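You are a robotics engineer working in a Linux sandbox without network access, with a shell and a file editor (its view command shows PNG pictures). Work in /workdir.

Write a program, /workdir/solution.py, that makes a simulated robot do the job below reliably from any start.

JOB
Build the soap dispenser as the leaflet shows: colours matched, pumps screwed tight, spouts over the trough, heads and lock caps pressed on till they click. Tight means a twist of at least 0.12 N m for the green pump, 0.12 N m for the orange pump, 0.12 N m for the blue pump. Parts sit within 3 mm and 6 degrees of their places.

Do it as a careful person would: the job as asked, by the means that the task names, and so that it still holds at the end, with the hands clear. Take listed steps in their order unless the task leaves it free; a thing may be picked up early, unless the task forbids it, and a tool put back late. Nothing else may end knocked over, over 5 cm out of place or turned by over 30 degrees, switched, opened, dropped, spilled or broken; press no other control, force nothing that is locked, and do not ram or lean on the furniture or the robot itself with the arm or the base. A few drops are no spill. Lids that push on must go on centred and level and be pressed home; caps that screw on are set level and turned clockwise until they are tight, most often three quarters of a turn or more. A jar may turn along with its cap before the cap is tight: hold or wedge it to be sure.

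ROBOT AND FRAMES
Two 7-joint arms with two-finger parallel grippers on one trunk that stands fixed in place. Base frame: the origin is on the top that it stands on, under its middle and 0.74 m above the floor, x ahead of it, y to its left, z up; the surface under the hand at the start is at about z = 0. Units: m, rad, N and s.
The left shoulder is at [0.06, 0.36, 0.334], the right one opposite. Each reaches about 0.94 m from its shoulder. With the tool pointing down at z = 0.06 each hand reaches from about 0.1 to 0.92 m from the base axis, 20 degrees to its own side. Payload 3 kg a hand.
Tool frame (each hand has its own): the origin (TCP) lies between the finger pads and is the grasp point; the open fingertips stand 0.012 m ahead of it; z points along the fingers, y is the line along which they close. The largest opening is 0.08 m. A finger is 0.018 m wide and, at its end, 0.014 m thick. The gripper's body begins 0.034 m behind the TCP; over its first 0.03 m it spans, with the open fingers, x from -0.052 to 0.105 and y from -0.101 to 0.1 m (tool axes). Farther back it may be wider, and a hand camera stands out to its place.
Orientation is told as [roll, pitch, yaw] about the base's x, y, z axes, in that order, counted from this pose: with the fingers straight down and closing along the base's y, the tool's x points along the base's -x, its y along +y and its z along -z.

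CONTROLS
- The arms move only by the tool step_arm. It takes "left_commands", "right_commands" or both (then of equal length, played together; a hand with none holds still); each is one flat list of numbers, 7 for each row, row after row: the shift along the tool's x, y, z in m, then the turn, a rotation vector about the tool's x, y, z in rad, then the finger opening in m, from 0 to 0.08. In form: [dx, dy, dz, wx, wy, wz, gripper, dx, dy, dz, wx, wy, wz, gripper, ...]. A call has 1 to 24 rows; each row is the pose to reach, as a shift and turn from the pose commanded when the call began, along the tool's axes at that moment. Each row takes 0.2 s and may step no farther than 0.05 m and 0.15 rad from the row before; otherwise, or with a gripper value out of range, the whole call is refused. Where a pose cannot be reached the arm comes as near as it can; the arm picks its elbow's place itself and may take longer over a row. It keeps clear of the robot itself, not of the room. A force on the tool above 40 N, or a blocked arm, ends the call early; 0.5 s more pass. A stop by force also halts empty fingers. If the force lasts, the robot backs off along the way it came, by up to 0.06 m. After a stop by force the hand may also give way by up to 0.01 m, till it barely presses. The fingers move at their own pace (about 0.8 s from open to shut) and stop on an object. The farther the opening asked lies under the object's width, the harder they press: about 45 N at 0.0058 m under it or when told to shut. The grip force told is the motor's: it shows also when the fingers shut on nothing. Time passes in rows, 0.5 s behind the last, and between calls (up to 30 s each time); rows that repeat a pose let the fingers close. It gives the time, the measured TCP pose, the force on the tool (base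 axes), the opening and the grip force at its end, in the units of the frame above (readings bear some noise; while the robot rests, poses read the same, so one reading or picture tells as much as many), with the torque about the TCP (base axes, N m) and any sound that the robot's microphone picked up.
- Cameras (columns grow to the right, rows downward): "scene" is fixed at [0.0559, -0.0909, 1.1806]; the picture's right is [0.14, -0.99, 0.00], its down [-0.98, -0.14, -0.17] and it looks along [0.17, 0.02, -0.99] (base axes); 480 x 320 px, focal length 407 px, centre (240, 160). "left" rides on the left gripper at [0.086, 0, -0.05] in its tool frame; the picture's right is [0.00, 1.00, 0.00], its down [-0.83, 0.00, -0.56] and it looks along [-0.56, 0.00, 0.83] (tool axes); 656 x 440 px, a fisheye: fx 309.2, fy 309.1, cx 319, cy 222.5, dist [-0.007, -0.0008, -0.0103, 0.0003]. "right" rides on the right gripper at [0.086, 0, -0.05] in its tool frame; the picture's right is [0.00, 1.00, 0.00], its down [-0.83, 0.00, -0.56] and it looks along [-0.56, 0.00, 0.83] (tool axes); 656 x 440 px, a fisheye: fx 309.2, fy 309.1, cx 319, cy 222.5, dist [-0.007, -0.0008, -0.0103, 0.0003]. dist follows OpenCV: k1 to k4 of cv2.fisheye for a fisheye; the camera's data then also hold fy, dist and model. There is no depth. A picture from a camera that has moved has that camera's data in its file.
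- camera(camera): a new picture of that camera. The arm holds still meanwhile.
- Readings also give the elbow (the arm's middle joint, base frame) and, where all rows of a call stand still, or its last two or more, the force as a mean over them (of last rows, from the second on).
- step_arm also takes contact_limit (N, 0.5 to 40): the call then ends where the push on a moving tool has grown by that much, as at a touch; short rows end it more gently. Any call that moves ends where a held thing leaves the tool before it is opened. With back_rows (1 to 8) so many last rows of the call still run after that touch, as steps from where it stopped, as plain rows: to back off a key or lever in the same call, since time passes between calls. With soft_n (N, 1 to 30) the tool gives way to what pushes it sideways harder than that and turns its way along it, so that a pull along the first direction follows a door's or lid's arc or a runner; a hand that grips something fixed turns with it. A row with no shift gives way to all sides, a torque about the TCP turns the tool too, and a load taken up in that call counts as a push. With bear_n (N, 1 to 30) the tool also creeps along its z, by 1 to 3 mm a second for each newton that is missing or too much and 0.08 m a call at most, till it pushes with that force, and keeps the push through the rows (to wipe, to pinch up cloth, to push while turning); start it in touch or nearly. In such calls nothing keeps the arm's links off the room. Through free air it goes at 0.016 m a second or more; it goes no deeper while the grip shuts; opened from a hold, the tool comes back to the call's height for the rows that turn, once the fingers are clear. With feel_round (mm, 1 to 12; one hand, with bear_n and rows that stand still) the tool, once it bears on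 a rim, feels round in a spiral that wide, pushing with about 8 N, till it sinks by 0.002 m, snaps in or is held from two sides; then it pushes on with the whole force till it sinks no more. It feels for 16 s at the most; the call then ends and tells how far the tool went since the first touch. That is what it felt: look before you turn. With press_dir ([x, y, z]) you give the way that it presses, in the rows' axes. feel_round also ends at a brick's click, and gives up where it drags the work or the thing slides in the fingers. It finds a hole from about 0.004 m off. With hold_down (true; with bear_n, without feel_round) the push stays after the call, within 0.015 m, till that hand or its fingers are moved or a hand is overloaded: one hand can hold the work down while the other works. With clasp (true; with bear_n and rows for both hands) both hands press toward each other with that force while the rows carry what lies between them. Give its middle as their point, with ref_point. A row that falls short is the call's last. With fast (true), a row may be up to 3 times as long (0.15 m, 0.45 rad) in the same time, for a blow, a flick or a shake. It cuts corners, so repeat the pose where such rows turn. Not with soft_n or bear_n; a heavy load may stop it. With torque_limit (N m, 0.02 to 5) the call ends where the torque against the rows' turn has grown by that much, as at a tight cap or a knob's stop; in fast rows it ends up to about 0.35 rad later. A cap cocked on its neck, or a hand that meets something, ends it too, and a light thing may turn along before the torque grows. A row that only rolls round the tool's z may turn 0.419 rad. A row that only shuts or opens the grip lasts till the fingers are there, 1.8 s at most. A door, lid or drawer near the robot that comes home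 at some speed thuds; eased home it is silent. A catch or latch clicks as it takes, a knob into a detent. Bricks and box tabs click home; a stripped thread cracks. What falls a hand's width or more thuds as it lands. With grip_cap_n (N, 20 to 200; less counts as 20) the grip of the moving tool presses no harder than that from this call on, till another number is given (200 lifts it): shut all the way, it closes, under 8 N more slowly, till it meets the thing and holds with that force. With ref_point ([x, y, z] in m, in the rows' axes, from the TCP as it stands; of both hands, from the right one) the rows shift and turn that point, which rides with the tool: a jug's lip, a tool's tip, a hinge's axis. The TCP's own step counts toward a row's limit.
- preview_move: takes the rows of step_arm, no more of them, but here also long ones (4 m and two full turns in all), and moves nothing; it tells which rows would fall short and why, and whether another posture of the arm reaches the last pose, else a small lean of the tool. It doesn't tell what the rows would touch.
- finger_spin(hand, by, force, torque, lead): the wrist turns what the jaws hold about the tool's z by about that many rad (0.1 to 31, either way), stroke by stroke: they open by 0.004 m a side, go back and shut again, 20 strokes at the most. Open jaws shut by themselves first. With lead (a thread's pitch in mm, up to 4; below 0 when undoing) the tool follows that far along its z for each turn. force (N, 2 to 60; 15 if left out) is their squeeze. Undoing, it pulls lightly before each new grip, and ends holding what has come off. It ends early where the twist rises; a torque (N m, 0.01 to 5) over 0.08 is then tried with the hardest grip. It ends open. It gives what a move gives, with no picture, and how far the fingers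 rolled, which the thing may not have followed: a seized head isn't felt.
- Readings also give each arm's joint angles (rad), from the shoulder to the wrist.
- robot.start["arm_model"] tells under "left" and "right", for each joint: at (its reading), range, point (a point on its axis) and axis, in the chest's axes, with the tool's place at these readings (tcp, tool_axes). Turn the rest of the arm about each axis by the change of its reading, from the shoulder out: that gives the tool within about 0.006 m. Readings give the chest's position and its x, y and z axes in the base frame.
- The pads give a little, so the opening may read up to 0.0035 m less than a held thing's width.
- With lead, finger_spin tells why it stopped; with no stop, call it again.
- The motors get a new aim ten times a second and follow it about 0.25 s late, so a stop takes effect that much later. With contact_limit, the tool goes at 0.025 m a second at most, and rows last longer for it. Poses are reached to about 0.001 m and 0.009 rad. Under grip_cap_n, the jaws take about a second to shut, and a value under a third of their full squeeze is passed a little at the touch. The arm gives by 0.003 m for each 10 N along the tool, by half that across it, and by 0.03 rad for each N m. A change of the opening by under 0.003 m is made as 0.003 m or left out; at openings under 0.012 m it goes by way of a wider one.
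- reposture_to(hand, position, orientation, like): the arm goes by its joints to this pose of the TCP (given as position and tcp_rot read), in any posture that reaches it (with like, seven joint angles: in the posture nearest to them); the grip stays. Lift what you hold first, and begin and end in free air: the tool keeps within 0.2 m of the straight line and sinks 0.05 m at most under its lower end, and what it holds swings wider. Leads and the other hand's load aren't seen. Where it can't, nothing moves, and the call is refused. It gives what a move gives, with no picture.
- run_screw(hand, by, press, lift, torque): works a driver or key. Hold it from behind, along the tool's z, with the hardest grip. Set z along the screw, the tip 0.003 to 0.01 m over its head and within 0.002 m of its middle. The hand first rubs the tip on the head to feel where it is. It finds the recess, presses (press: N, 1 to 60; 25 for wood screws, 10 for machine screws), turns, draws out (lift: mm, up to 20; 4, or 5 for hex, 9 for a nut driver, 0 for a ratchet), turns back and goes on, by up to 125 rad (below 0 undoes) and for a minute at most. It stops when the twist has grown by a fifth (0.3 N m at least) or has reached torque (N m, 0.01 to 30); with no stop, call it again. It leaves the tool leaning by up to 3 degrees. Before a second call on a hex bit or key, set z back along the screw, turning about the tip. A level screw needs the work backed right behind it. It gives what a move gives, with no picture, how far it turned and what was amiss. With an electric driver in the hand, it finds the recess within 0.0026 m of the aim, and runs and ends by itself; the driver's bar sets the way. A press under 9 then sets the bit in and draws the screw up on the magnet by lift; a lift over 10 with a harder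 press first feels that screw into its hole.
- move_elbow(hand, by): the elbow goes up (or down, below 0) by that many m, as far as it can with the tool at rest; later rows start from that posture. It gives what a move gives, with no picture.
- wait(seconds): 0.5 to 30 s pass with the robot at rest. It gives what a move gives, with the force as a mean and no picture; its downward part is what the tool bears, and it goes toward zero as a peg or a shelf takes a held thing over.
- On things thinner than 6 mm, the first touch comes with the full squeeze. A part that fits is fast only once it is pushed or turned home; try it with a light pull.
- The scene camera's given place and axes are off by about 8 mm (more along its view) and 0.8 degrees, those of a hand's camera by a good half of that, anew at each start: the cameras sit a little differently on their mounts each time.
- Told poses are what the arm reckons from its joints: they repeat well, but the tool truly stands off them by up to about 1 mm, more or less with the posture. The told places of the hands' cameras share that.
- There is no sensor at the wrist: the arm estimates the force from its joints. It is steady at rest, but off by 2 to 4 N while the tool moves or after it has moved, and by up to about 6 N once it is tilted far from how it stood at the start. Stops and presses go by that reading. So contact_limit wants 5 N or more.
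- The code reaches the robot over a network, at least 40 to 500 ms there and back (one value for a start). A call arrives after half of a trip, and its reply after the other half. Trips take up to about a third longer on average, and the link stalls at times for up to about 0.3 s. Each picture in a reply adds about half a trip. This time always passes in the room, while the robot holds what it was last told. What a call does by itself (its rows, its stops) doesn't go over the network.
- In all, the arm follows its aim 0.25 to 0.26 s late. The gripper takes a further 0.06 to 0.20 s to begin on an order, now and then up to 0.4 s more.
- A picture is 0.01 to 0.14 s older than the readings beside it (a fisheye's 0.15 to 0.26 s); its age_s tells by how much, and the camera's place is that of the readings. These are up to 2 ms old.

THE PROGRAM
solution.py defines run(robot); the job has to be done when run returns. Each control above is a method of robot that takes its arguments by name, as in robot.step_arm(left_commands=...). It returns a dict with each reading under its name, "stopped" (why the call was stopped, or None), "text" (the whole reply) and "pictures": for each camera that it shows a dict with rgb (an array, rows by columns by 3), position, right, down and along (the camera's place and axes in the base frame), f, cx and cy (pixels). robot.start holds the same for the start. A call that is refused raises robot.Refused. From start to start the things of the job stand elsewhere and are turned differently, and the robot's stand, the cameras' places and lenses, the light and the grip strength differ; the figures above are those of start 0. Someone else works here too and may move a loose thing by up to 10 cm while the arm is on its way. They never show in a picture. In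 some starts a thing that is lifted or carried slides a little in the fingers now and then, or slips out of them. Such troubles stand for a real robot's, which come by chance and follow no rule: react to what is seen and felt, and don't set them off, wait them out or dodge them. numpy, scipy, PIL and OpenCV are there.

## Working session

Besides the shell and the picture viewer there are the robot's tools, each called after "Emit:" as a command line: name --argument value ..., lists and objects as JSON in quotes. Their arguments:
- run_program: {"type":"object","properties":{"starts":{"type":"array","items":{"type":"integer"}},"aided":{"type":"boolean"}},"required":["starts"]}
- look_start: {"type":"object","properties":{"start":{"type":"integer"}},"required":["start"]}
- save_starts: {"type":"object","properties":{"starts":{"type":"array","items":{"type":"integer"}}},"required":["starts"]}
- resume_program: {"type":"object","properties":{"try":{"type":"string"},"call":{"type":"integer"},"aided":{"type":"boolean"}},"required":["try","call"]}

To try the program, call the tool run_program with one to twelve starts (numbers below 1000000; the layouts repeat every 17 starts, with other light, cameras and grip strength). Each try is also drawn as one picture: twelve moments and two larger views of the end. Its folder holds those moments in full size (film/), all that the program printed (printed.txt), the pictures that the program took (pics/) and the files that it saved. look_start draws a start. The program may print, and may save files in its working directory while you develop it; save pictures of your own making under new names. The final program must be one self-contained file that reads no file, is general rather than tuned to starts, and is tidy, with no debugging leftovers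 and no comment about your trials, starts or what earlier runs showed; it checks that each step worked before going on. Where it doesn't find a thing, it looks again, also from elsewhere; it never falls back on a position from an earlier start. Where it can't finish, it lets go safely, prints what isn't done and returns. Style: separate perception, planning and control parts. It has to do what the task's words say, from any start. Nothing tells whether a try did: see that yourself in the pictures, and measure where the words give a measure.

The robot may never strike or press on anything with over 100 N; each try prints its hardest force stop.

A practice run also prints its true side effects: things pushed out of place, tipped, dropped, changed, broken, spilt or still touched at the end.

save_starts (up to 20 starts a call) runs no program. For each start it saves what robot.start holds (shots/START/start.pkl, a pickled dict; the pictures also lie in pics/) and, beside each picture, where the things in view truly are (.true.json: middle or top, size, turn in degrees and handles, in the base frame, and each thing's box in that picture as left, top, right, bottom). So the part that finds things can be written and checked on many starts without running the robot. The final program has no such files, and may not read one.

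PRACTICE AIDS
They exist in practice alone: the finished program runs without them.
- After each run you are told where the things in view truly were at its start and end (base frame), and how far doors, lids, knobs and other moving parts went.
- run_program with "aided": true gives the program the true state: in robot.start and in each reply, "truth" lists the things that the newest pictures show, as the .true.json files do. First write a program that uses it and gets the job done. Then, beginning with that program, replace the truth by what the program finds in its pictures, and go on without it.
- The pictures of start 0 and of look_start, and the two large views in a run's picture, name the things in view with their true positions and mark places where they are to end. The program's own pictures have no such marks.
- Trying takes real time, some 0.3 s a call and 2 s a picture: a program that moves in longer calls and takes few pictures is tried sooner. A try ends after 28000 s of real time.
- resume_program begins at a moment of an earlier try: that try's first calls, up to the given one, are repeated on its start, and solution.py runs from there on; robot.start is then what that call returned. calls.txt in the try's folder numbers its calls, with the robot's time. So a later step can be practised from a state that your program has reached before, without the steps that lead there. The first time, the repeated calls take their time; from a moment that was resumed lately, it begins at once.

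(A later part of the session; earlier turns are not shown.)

View /workdir/pics/a.png

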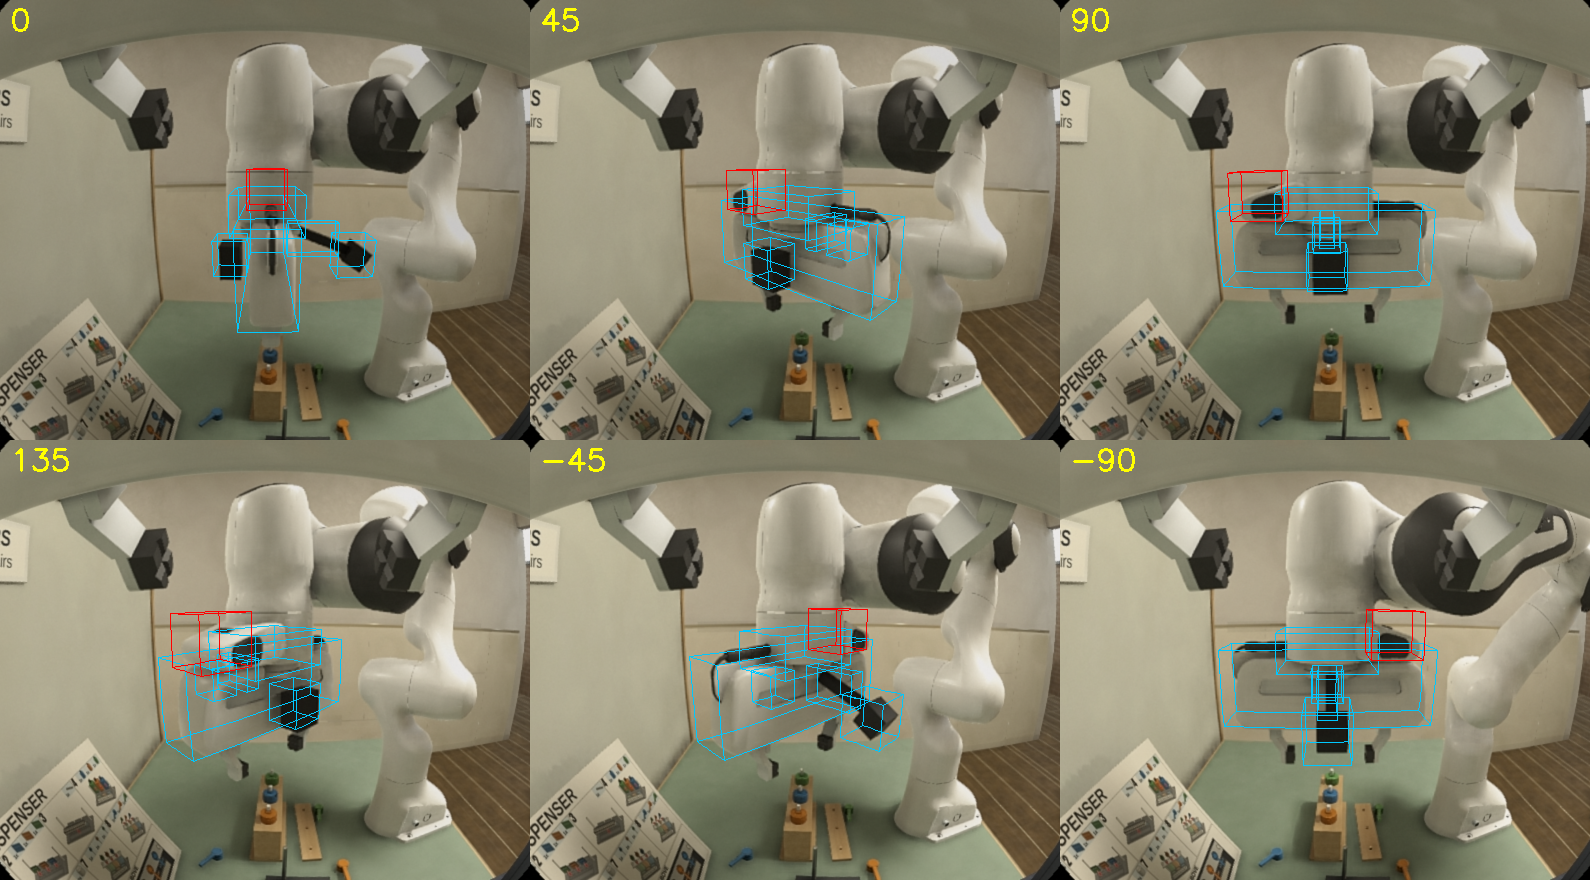

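```bash
cd /workdir && wc -l src/*.py dev/*.py *.py && cat src/a_geom.py src/b_shape.py src/c_arm.py
```

```text
    96 src/a_geom.py
   191 src/b_shape.py
   100 src/c_arm.py
   146 src/d_kit.py
   254 src/e_view.py
   114 src/f_find.py
   283 src/g_plan.py
    93 src/h_control.py
   111 dev/b_shape_old.py
    44 dev/base.py
    14 dev/e1.py
    45 dev/e10.py
    16 dev/e11.py
    27 dev/e12.py
     9 dev/e13.py
    34 dev/e14.py
    21 dev/e15.py
    10 dev/e16.py
    60 dev/e2.py
    24 dev/e3.py
    15 dev/e4.py
    31 dev/e5.py
    11 dev/e6.py
    32 dev/e7.py
    34 dev/e8.py
    63 dev/e9.py
    31 dev/stub0.py
    90 dimfit.py
    10 f1.py
    46 f2.py
    15 k0.py
    26 lay.py
    42 lib.py
    17 m1.py
    15 mont.py
    25 ortho.py
  1337 solution.py
    12 sv.py
     9 t1.py
    16 t10.py
    14 t11.py
    10 t12.py
    22 t2.py
    15 t3.py
    33 t4.py
    12 t5.py
     9 t6.py
    14 t7.py
    15 t8.py
    14 t9.py
    17 tr.py
    26 tri.py
  3770 total
"""Builds the three-bottle soap dispenser of the leaflet with two arms and their hand cameras.

Parts of the program: geometry, shapes of the kit, perception, planning, control, and the job itself.
All lengths are in metres, all poses are 4 x 4 matrices in the base frame unless said otherwise.
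"""
import functools
import itertools
import math
from dataclasses import dataclass

import cv2
import numpy as np
from scipy import ndimage
from scipy.sparse import csgraph
from scipy.spatial.transform import Rotation

HANDS = ("left", "right")
COLOURS = ("green", "orange", "blue")
MM = 0.001


# ======================================================================================
# Geometry
# ======================================================================================

def pose(shift=(0, 0, 0), turn=(0, 0, 0)):
    """Pose from a shift and a rotation vector."""
    matrix = np.eye(4)
    matrix[:3, :3] = cv2.Rodrigues(np.array(turn, float))[0]
    matrix[:3, 3] = shift
    return matrix


def planar(x=0.0, y=0.0, z=0.0, yaw=0.0):
    return pose((x, y, z), (0, 0, yaw))


def inverse(matrix):
    result = np.eye(4)
    result[:3, :3] = matrix[:3, :3].T
    result[:3, 3] = -matrix[:3, :3].T @ matrix[:3, 3]
    return result


def apply(matrix, points):
    return np.asarray(points) @ matrix[:3, :3].T + matrix[:3, 3]


def shifted(matrix, shift):
    result = matrix.copy()
    result[:3, 3] += shift
    return result


def raised(matrix, height):
    return shifted(matrix, (0, 0, height))


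def turn_of(matrix):
    return Rotation.from_matrix(matrix[:3, :3]).as_rotvec()


def yaw_of(matrix):
    return math.atan2(matrix[1, 0], matrix[0, 0])


def tilt_of(matrix):
    return math.acos(min(1.0, matrix[2, 2]))


def wrap(angle, period=2 * math.pi):
    return (angle + period / 2) % period - period / 2


def distance(a, b):
    return float(np.linalg.norm(a[:3, 3] - b[:3, 3]))


def angle_between(a, b):
    return math.acos(max(-1.0, min(1.0, (np.sum(a[:3, :3] * b[:3, :3]) - 1) / 2)))


def blend(a, b, share):
    """Pose that lies the given share of the straight way from a to b."""
    result = a @ pose(turn=share * turn_of(inverse(a) @ b))
    result[:3, 3] = a[:3, 3] + share * (b[:3, 3] - a[:3, 3])
    return result


def unit(vectors):
    return vectors / (np.linalg.norm(vectors, axis=-1, keepdims=True) + 1e-12)


TOOL_DOWN = pose(turn=(0, math.pi, 0))


class Boxes:
    """A batch of oriented boxes."""

    def __init__(self, poses, halves):
        self.poses = np.asarray(poses, float)
        self.halves = np.broadcast_to(halves, self.poses.shape[:-2] + (3,))

    @classmethod
    def spanning(cls, spans):
        """Boxes along the axes, each given by its ranges in x, y and z."""
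        spans = np.array(spans, float).reshape(-1, 3, 2)
        poses = np.tile(np.eye(4), (len(spans), 1, 1))
        poses[:, :3, 3] = spans.mean(2)
        return cls(poses, np.ptp(spans, axis=2) / 2)

    @classmethod
    def joined(cls, batches):
        return cls(np.concatenate([batch.poses for batch in batches]),
                   np.concatenate([batch.halves for batch in batches]))

    def __getitem__(self, index):
        return Boxes(self.poses[index], self.halves[index])

    def at(self, poses):
        """The boxes carried to a pose, or to each of many."""
        return Boxes(poses[..., None, :, :] @ self.poses, self.halves)

    def grown(self, margin):
        return Boxes(self.poses, self.halves + margin)

    def bounds(self):
        reach = (np.abs(self.poses[..., :3, :3]) @ self.halves[..., None])[..., 0]
        return self.poses[..., :3, 3] - reach, self.poses[..., :3, 3] + reach

    def gaps_to_points(self, points):
        """Distance of each point from each box; the boxes are on the last axis."""
        local = (points[..., None, :, :] - self.poses[..., None, :3, 3]) @ self.poses[..., :3, :3]
        return np.linalg.norm(np.maximum(np.abs(local) - self.halves[..., None, :], 0), axis=-1).swapaxes(-1, -2)

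    def gaps_to(self, others, enough):
        """Least gap between each of these boxes and the others, by separating axes; capped at enough."""
        mine = Boxes(self.poses.reshape(-1, 4, 4), self.halves.reshape(-1, 3))
        (low, high), (other_low, other_high) = mine.bounds(), others.bounds()
        near = np.flatnonzero(np.all((other_low < high.max(0) + enough) & (other_high > low.min(0) - enough), 1))
        i, j = np.nonzero(np.all((other_low[near] < high[:, None] + enough)
                                 & (other_high[near] > low[:, None] - enough), 2))
        a, b = mine[i], others[near[j]]
        axes_a, axes_b = a.poses[:, :3, :3], b.poses[:, :3, :3]
        crossed = np.cross(axes_a[..., None], axes_b[:, :, None], axis=1).reshape(-1, 3, 9)
        axes = unit(np.concatenate([axes_a, axes_b, crossed], 2).swapaxes(1, 2))
        apart = (np.abs(axes @ (b.poses[:, :3, 3:] - a.poses[:, :3, 3:]))
                 - np.abs(axes @ axes_a) @ a.halves[..., None] - np.abs(axes @ axes_b) @ b.halves[..., None])[..., 0]
        gaps = np.full(len(low), enough, float)
        np.minimum.at(gaps, i, np.where(np.linalg.norm(axes, axis=2) > 0.5, apart, -1).max(1, initial=-1))
        return gaps.reshape(self.poses.shape[:-2])

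    def depths(self, eye, rays):
        """How far each ray runs from the eye to the first box, and whether it comes in through a top face."""
        axes = self.poses[:, :3, :3]
        start = np.einsum("bij,bi->bj", axes, eye - self.poses[:, :3, 3])[:, :, None]
        pace = 1 / (axes.swapaxes(1, 2) @ rays.T + 1e-12)
        middle, half = -start * pace, self.halves[:, :, None] * np.abs(pace)
        enter = middle - half
        near = enter.max(1)
        return near, (middle + half).min(1), enter[:, 2] >= near


class Shape:
    """A rigid thing of boxes and upright cylinders, with the edges that show in a picture. Built in millimetres."""

    def __init__(self, spacing=2.0):
        self.spacing = spacing * MM
        self.spans = []
        self.cylinders = []
        self.holes = []
        self.plain = []
        self.points = np.zeros((0, 3))
        self.tangents = np.zeros((0, 3))

    def _add(self, points, tangents):
        self.points = np.vstack([self.points, points])
        self.tangents = np.vstack([self.tangents, tangents])

    def line(self, a, b):
        a, b = MM * np.array(a), MM * np.array(b)
        count = max(3, round(np.linalg.norm(b - a) / self.spacing))
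        share = (np.arange(count)[:, None] + 1) / (count + 1)
        self._add(a + share * (b - a), np.tile(unit(b - a), (count, 1)))

    def circle(self, x, y, z, radius):
        count = max(16, round(2 * math.pi * radius * MM / self.spacing))
        angles = np.arange(count) * 2 * math.pi / count
        cos, sin, zero = np.cos(angles), np.sin(angles), np.zeros(count)
        self._add(MM * np.c_[x + radius * cos, y + radius * sin, zero + z], np.c_[-sin, cos, zero])

    def rectangle(self, x, y, z, length, width):
        corners = [(x + i * length / 2, y + j * width / 2, z) for i, j in ((1, 1), (-1, 1), (-1, -1), (1, -1))]
        for a, b in zip(corners, corners[1:] + corners[:1]):
            self.line(a, b)
        return corners

    def solid(self, x, y, low, high, length, width):
        self.spans.append(MM * np.array([(x - length / 2, x + length / 2), (y - width / 2, y + width / 2), (low, high)]))
        return self

    def box(self, x, y, low, high, length, width):
        for a, b in zip(self.rectangle(x, y, low, length, width), self.rectangle(x, y, high, length, width)):
            self.line(a, b)
        return self.solid(x, y, low, high, length, width)

    def frame(self, x, y, low, high, length, width, wall):
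        """Four walls round an opening of the given length and width."""
        for side in (-1, 1):
            self.solid(x + side * (length + wall) / 2, y, low, high, wall, width + 2 * wall)
            self.solid(x, y + side * (width + wall) / 2, low, high, length, wall)
        self.rectangle(x, y, high, length, width)
        self.rectangle(x, y, high, length + 2 * wall, width + 2 * wall)
        return self

    def cylinder(self, x, y, low, high, radius, foot=True, plain=False):
        """An upright cylinder; a plain one does not have the colour of the thing."""
        self.cylinders.append(MM * np.array([x, y, radius, low, high]))
        self.plain.append(plain)
        for z in (low, high)[not foot:]:
            self.circle(x, y, z, radius)
        return self

    def hole(self, x, y, low, high, radius):
        self.holes.append(MM * np.array([x, y, radius, low]))
        self.circle(x, y, high, radius)
        return self

    def boxes(self):
        return Boxes.spanning(self.spans)

    def hull(self):
        """Boxes that cover the whole thing."""
        return Boxes.spanning(self.spans + [((x - r, x + r), (y - r, y + r), (low, high))
                                            for x, y, r, low, high in self.cylinders])

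    def outline(self):
        """One box round the whole thing."""
        low, high = self.hull.bounds()
        return Boxes.spanning(np.c_[low.min(0), high.max(0)])

    def edges(self, eye):
        """Edge points and their tangents as seen from eye, the flanks of the cylinders included."""
        points, tangents = [self.points], [self.tangents]
        for x, y, radius, low, high in self.cylinders:
            away = math.hypot(eye[0] - x, eye[1] - y)
            if away > 1.3 * radius:
                count = max(1, round((high - low) / self.spacing))
                heights = low + (np.arange(count) + 0.5) * (high - low) / count
                for side in (-1, 1):
                    angle = math.atan2(eye[1] - y, eye[0] - x) + side * math.acos(radius / away)
                    foot = (x + radius * math.cos(angle), y + radius * math.sin(angle))
                    points.append(np.c_[np.tile(foot, (count, 1)), heights])
                    tangents.append(np.tile((0.0, 0.0, 1.0), (count, 1)))
        return np.vstack(points), np.vstack(tangents)

    def cast(self, eye, rays):
        """Depth of the first surface that each ray meets, whether it faces up and whether it has the thing's colour."""
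        def within_circle(x, y, radius):
            dx, dy = eye[0] - x, eye[1] - y
            a = rays[:, 0] ** 2 + rays[:, 1] ** 2 + 1e-12
            b = dx * rays[:, 0] + dy * rays[:, 1]
            square = b * b - a * (dx * dx + dy * dy - radius * radius)
            root = np.sqrt(np.maximum(square, 0))
            return np.where(square > 0, (-b - root) / a, np.inf), np.where(square > 0, (-b + root) / a, -np.inf)

        def at_height(z):
            return (z - eye[2]) / (rays[:, 2] + 1e-12)

        crossings = [self.boxes.depths(eye, rays)]
        for x, y, radius, low, high in self.cylinders:
            enter, leave = within_circle(x, y, radius)
            first, last = np.sort([at_height(low), at_height(high)], axis=0)
            crossings.append((np.maximum(enter, first), np.minimum(leave, last), first >= enter))
        near, far, on_top = (np.vstack(column) for column in zip(*crossings))
        for x, y, radius, low in self.holes:
            enter, leave = within_circle(x, y, radius)
            leave = np.minimum(leave, np.where(at_height(low) > 0, at_height(low), np.inf))
            inside = (enter < near) & (near < leave)
            near, on_top = np.where(inside, leave, near), on_top & ~inside
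        near = np.where((near < far) & (near > 0), near, np.inf)
        first, each = near.argmin(0), np.arange(len(rays))
        hit = np.isfinite(near[first, each])
        return near[first, each], hit & on_top[first, each], hit & ~np.array([False] * len(self.spans) + self.plain)[first]
# ======================================================================================
# Arm kinematics
# ======================================================================================

class Arm:
    """Kinematics of one seven-joint arm. Postures are arrays whose last axis holds the joint angles."""

    OFFSETS = (0, 0, 0, 0.0825, -0.0825, 0, 0.088)
    LENGTHS = (0.333, 0, 0.316, 0, 0.384, 0, 0)
    TWISTS = (0, -1, 1, 1, -1, 1, 1)
    LOW = np.array([-2.862, -1.728, -2.862, -3.037, -2.862, 0.018, -2.862])
    HIGH = np.array([2.862, 1.728, 2.862, -0.105, 2.862, 3.718, 2.862])
    TOOL = planar(z=0.207, yaw=0.75 * math.pi)
    ZERO = np.array([0, 0, 0, 0, 0, math.pi, math.pi / 4])

    def __init__(self, hand):
        self.hand = hand
        self.side = 1 if hand == "left" else -1
        self.base = planar(0.06, 0.36 * self.side, 0.001)
        self.signs = np.array([-self.side, 1, -self.side, -1, -self.side, -1, -self.side])
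        self.links = [pose((a, 0, 0), (twist * math.pi / 2, 0, 0)) @ planar(z=d)
                      for a, d, twist in zip(self.OFFSETS, self.LENGTHS, self.TWISTS)]

    def from_readings(self, readings):
        return self.signs * readings + self.ZERO

    def to_readings(self, posture):
        return self.signs * (posture - self.ZERO)

    def _joint(self, index, angles):
        turn = np.zeros(np.shape(angles) + (4, 4))
        turn[..., 0, 0] = turn[..., 1, 1] = np.cos(angles)
        turn[..., 1, 0] = np.sin(angles)
        turn[..., 0, 1] = -turn[..., 1, 0]
        turn[..., 2, 2] = turn[..., 3, 3] = 1
        return self.links[index] @ turn

    def frames(self, postures):
        """Poses of the base, the seven links and the tool."""
        frames = [np.broadcast_to(self.base, postures.shape[:-1] + (4, 4))]
        for index in range(7):
            frames.append(frames[-1] @ self._joint(index, postures[..., index]))
        return np.stack(frames + [frames[-1] @ self.TOOL], -3)

    def tool(self, postures):
        return self.frames(postures)[..., -1, :, :]

    def slack(self, postures):
        """Distance of the joints from their nearest limit."""
        return np.minimum(postures - self.LOW, self.HIGH - postures).min(-1)

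    def postures(self, tool, samples=120):
        """A spread of all postures that reach the tool pose, in closed form for each angle of the last joint."""
        q7 = np.linspace(self.LOW[6], self.HIGH[6], samples)
        wrist = inverse(self.base) @ tool @ inverse(self.TOOL) @ np.linalg.inv(self._joint(6, q7))
        shoulder = np.einsum("nij,ni->nj", wrist[:, :3, :3], (0, 0, self.LENGTHS[0]) - wrist[:, :3, 3])
        offset, upper, lower = self.OFFSETS[3], self.LENGTHS[2], self.LENGTHS[4]
        a, b = math.hypot(upper, offset), math.hypot(lower, offset)
        with np.errstate(invalid="ignore"):
            q4 = (np.arccos((a * a + b * b - np.sum(shoulder ** 2, 1)) / (2 * a * b)) - math.pi
                  - math.atan2(offset, upper) - math.atan2(offset, lower))
            across = offset - offset * np.cos(q4) - upper * np.sin(q4)
            along = -lower + offset * np.sin(q4) - upper * np.cos(q4)
            spread = np.arccos(along / np.hypot(shoulder[:, 0], shoulder[:, 1]))
        found = []
        for sign in (-1, 1):
            q6 = (np.arctan2(shoulder[:, 0], shoulder[:, 1]) + sign * spread) % (2 * math.pi)
            forward = shoulder[:, 0] * np.cos(q6) - shoulder[:, 1] * np.sin(q6)
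            q5 = np.arctan2(shoulder[:, 2] / across, forward / across)
            forearm = self._joint(3, q4) @ self._joint(4, q5) @ self._joint(5, q6)
            turn = wrist[:, :3, :3] @ forearm[:, :3, :3].transpose(0, 2, 1)
            for flip in (-1, 1):
                q1 = np.arctan2(flip * turn[:, 1, 2], flip * turn[:, 0, 2])
                q2 = flip * np.arccos(np.clip(turn[:, 2, 2], -1, 1))
                q3 = np.arctan2(flip * turn[:, 2, 1], -flip * turn[:, 2, 0])
                found.append(np.c_[q1, q2, q3, q4, q5, q6, q7])
        found = np.vstack(found)
        return found[self.slack(found) > 0]

    def jacobian(self, frames):
        axes, points = frames[..., 1:8, :3, 2], frames[..., 1:8, :3, 3]
        swing = np.cross(axes, frames[..., 8:, :3, 3] - points)
        return np.concatenate([swing, axes], -1).swapaxes(-1, -2)

    def follow(self, postures, tool):
        """The nearest postures that reach a tool pose close by, and which of them got there."""
        for _ in range(5):
            frames = self.frames(postures)
            now = frames[..., -1, :, :]
            error = np.concatenate([tool[:3, 3] - now[..., :3, 3],
                                    np.cross(now[..., :3, :3], tool[:3, :3], axis=-2).sum(-1) / 2], -1)
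            if np.abs(error).max() < 1e-5:
                break
            jacobian = self.jacobian(frames)
            square = jacobian @ jacobian.swapaxes(-1, -2) + 1e-5 * np.eye(6)
            postures = postures + (jacobian.swapaxes(-1, -2) @ np.linalg.solve(square, error[..., None]))[..., 0]
        return postures, np.abs(error).max(-1) < 1e-3


ARMS = {hand: Arm(hand) for hand in HANDS}
```

```bash
cd /workdir && cat src/d_kit.py
```

```text
# ======================================================================================
# The kit: shapes, grips and seats
# ======================================================================================

FINGER_AHEAD = 0.012
FINGER_HALF_WIDTH = 0.009
WIDEST = 0.08
TILTS = np.radians([0, 15, -15, 30, -30, 45, -45])
QUARTER = math.pi / 2

PALM = Boxes.spanning(MM * np.array([
    ((-22, 22), (-103, 102), (-110, -34)), ((-32, 32), (-45, 45), (-126, -90)), ((-52, -20), (-17, 17), (-80, -45)),
    ((68, 106), (-17, 17), (-80, -42)), ((20, 70), (-8, 8), (-95, -62)), ((-22, 22), (-90, -40), (-145, -100))]))


def fingers(opening):
    """Boxes round the two fingers in the tool's frame, from the tips to the knuckles."""
    steps = ((9, 0, 14.5, -7, 12), (10, 0, 20, -16, -7), (11, 0, 27, -34, -16))
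    return Boxes.spanning([((-half * MM, half * MM), (side * (opening / 2 + inner * MM), side * (opening / 2 + outer * MM)),
                            (back * MM, front * MM)) for side in (-1, 1) for half, inner, outer, back, front in steps])


@dataclass(eq=False)
class Grip:
    """A way to hold a part: the tool's pose in the part's frame and the width between the pads."""
    tool: np.ndarray
    width: float
    cost: float

    @property
    def open(self):
        return min(WIDEST, max(self.width + 0.009, 0.014))


def grips(y, tips, yaws, width, cost=0.0, x=0.0):
    """Grips from above at each tilt, with the lowest corner of the fingers at the height tips (in mm)."""
    return [Grip(planar(x * MM, y * MM, tips * MM + FINGER_AHEAD * math.cos(tilt) + FINGER_HALF_WIDTH * abs(math.sin(tilt)), yaw)
                 @ TOOL_DOWN @ pose(turn=(0, tilt, 0)), width * MM, cost + 1.5 * abs(tilt))
            for yaw in yaws for tilt in TILTS]


@dataclass(eq=False)
class Kind:
    """What is known of a kind of thing beforehand."""
    name: str
    shape: Shape
    turns: int = 2           # it looks the same after this share of a full turn
    grips: tuple = ()
    entry: float = 0.0       # how far it goes down into or over its seat
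    lift: float = 0.004      # how far it has to rise to come free of where it is kept
    matte: bool = True       # its upward faces are brighter than its walls
    tint: str = "grey"       # of a thing without a colour of its own
    rests: tuple = (np.eye(4),)   # ways in which it may rest, over a point of the table

    @property
    def symmetries(self):
        return [planar(yaw=2 * math.pi * step / self.turns) for step in range(self.turns)]


BAYS = dict(zip(COLOURS, (-66, 0, 66)))
POSTS = (-113, 113)
DECK, FLOOR, POCKET_Y, SLOT_Y, RECESS_Y = 8.5, 9.7, 26.8, -9.5, -36.6
SHOULDER, NECK_TOP, BAR_THICKNESS = 81.8, 101.8, 6.0
ROUND = 24


def resting(height, roll=0):
    return pose((0, 0, height * MM), (math.radians(roll), 0, 0))


def stand_shape():
    shape = Shape(4.0).box(0, 0, 0, DECK, 253, 121.2).frame(0, RECESS_Y, DECK, 13.9, 193.2, 34.6, 2.2)
    for x in BAYS.values():
        shape.frame(x, POCKET_Y, DECK, 29.6, 47.6, 47.6, 3.1).frame(x, SLOT_Y, DECK, 19.5, 45.5, 5, 3.3)
    for x in POSTS:
        shape.cylinder(x, POCKET_Y, DECK, 106.6, 3.6, foot=False, plain=True)
    return shape


def bar_shape():
    shape = Shape(3.0).box(0, 0, 0, BAR_THICKNESS, 248, 46)
    for x, radius in [(x, 12.5) for x in BAYS.values()] + [(x, 4.1) for x in POSTS]:
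        shape.hole(x, 0, -50, BAR_THICKNESS, radius)
    return shape


STAND = Kind("stand", stand_shape(), turns=1)
PLATE = Kind("name plate", Shape(1.5).box(0, 0, 0, 32, 44, 4), entry=0.0112, lift=0.008, rests=(resting(6), resting(0)),
             grips=grips(0, 22.8, [0], 4) + grips(0, 22.8, [QUARTER], 44, cost=3))
TROUGH = Kind("trough", Shape(3.0).frame(0, 0, 0, 17, 184.6, 26.6, 2.7).solid(0, 0, 0, 2, 185, 27), entry=0.005,
              grips=grips(-14.65, 6.5, [0, math.pi], 2.7))
BOTTLE = Kind("bottle", Shape().box(0, 0, 0, SHOULDER, 44.6, 44.6).cylinder(0, 0, SHOULDER, NECK_TOP, 11.6)
              .hole(0, 0, 10, NECK_TOP, 8.7), turns=4, entry=0.0213,
              grips=grips(0, 62, [0], 46) + grips(0, 85, np.radians([0, 30, 45, 60]), 23.2, cost=2))
BAR = Kind("lock bar", bar_shape(), entry=0.0202, rests=(resting(12), resting(0)), grips=grips(0, 1, [0], 46))
CAP = Kind("lock cap", Shape(1.2).cylinder(0, 0, 0, 15, 9.5).cylinder(0, 0, 15, 18.7, 6.6, foot=False, plain=True),
           turns=ROUND, entry=0.011, matte=False, grips=grips(0, 3, [0], 19) + grips(0, 9.5, [0], 19, cost=2))
PUMP = Kind("pump", Shape(1.5).cylinder(0, 0, 0, 19, 16).cylinder(0, 0, 19, 25, 7.3)
            .cylinder(0, 0, 25, 36.5, 3.5, plain=True).cylinder(0, 0, -66, 0, 2.6, plain=True),
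            turns=ROUND, entry=0.08, lift=0.068, rests=(resting(90),), grips=grips(0, 3, [0], 32))
HEAD = Kind("pump head", Shape(1.5).cylinder(0, 0, 0, 14, 10.3).cylinder(0, 0, 14, 19.5, 11.5)
            .box(0, -30.5, 13.2, 19.3, 6.6, 41), turns=1, entry=0.0115, lift=0.01,
            rests=(resting(0), resting(8), resting(7.5, 22)),
            grips=grips(0, 3, [QUARTER, -QUARTER], 23)
            + grips(0, 9, [QUARTER, -QUARTER], 23, cost=0.6) + grips(0, 6, np.radians([60, 120, -60, -120]), 23, cost=1.2))

HOLDER = Kind("plate holder", Shape(3.0).box(0, 0, 0, 13, 201, 40), tint="wood")
RACK = Kind("pump rack", Shape(3.0).box(0, 0, 82, 90, 210, 52).box(0, 0, 0, 7, 210, 72)
            .solid(-101, 0, 7, 82, 8, 52).solid(101, 0, 7, 82, 8, 52), tint="wood")
CRADLE = Kind("bar rest", Shape().solid(0, 0, 0, 6, 200, 30).solid(-93, 0, 0, 12, 14, 72).solid(93, 0, 0, 12, 14, 72))
BOARD = Kind("head board", Shape(3.0).box(0, 0, 0, 8, 200, 40).solid(-70, 0, 8, 16, 6, 6).solid(0, 0, 8, 16, 6, 6)
             .solid(70, 0, 8, 16, 6, 6), tint="wood")
LEAFLET = Kind("leaflet", Shape(8.0).box(0, 155, -2, 0, 430, 310).solid(0, 160, -100, -8, 420, 290), turns=1, matte=False,
               rests=(resting(0, 59),))


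@dataclass(eq=False)
class Thing:
    """One thing on the table, and for a part of the kit its seat in the stand's frame."""
    kind: Kind
    colour: str = ""
    seat: np.ndarray = None
    pose: np.ndarray = None
    seated: bool = False

    def __str__(self):
        return f"{self.colour} {self.kind.name}".strip()

    @property
    def hull(self):
        return self.kind.shape.hull.at(self.pose)


def kit():
    """The parts in the leaflet's order."""
    def part(kind, x, y, z, colour=""):
        return Thing(kind, colour, planar(x * MM, y * MM, z * MM))

    def one_in_each_bay(kind, y, z):
        return [part(kind, x, y, z, colour) for colour, x in BAYS.items()]

    bar_top = FLOOR + SHOULDER + BAR_THICKNESS
    return (one_in_each_bay(PLATE, SLOT_Y, FLOOR) + [part(TROUGH, 0, RECESS_Y, FLOOR)]
            + one_in_each_bay(BOTTLE, POCKET_Y, FLOOR) + [part(BAR, 0, POCKET_Y, FLOOR + SHOULDER)]
            + [part(CAP, x, POCKET_Y, bar_top) for x in POSTS]
            + one_in_each_bay(PUMP, POCKET_Y, bar_top + 1) + one_in_each_bay(HEAD, POCKET_Y, bar_top + 26))
```

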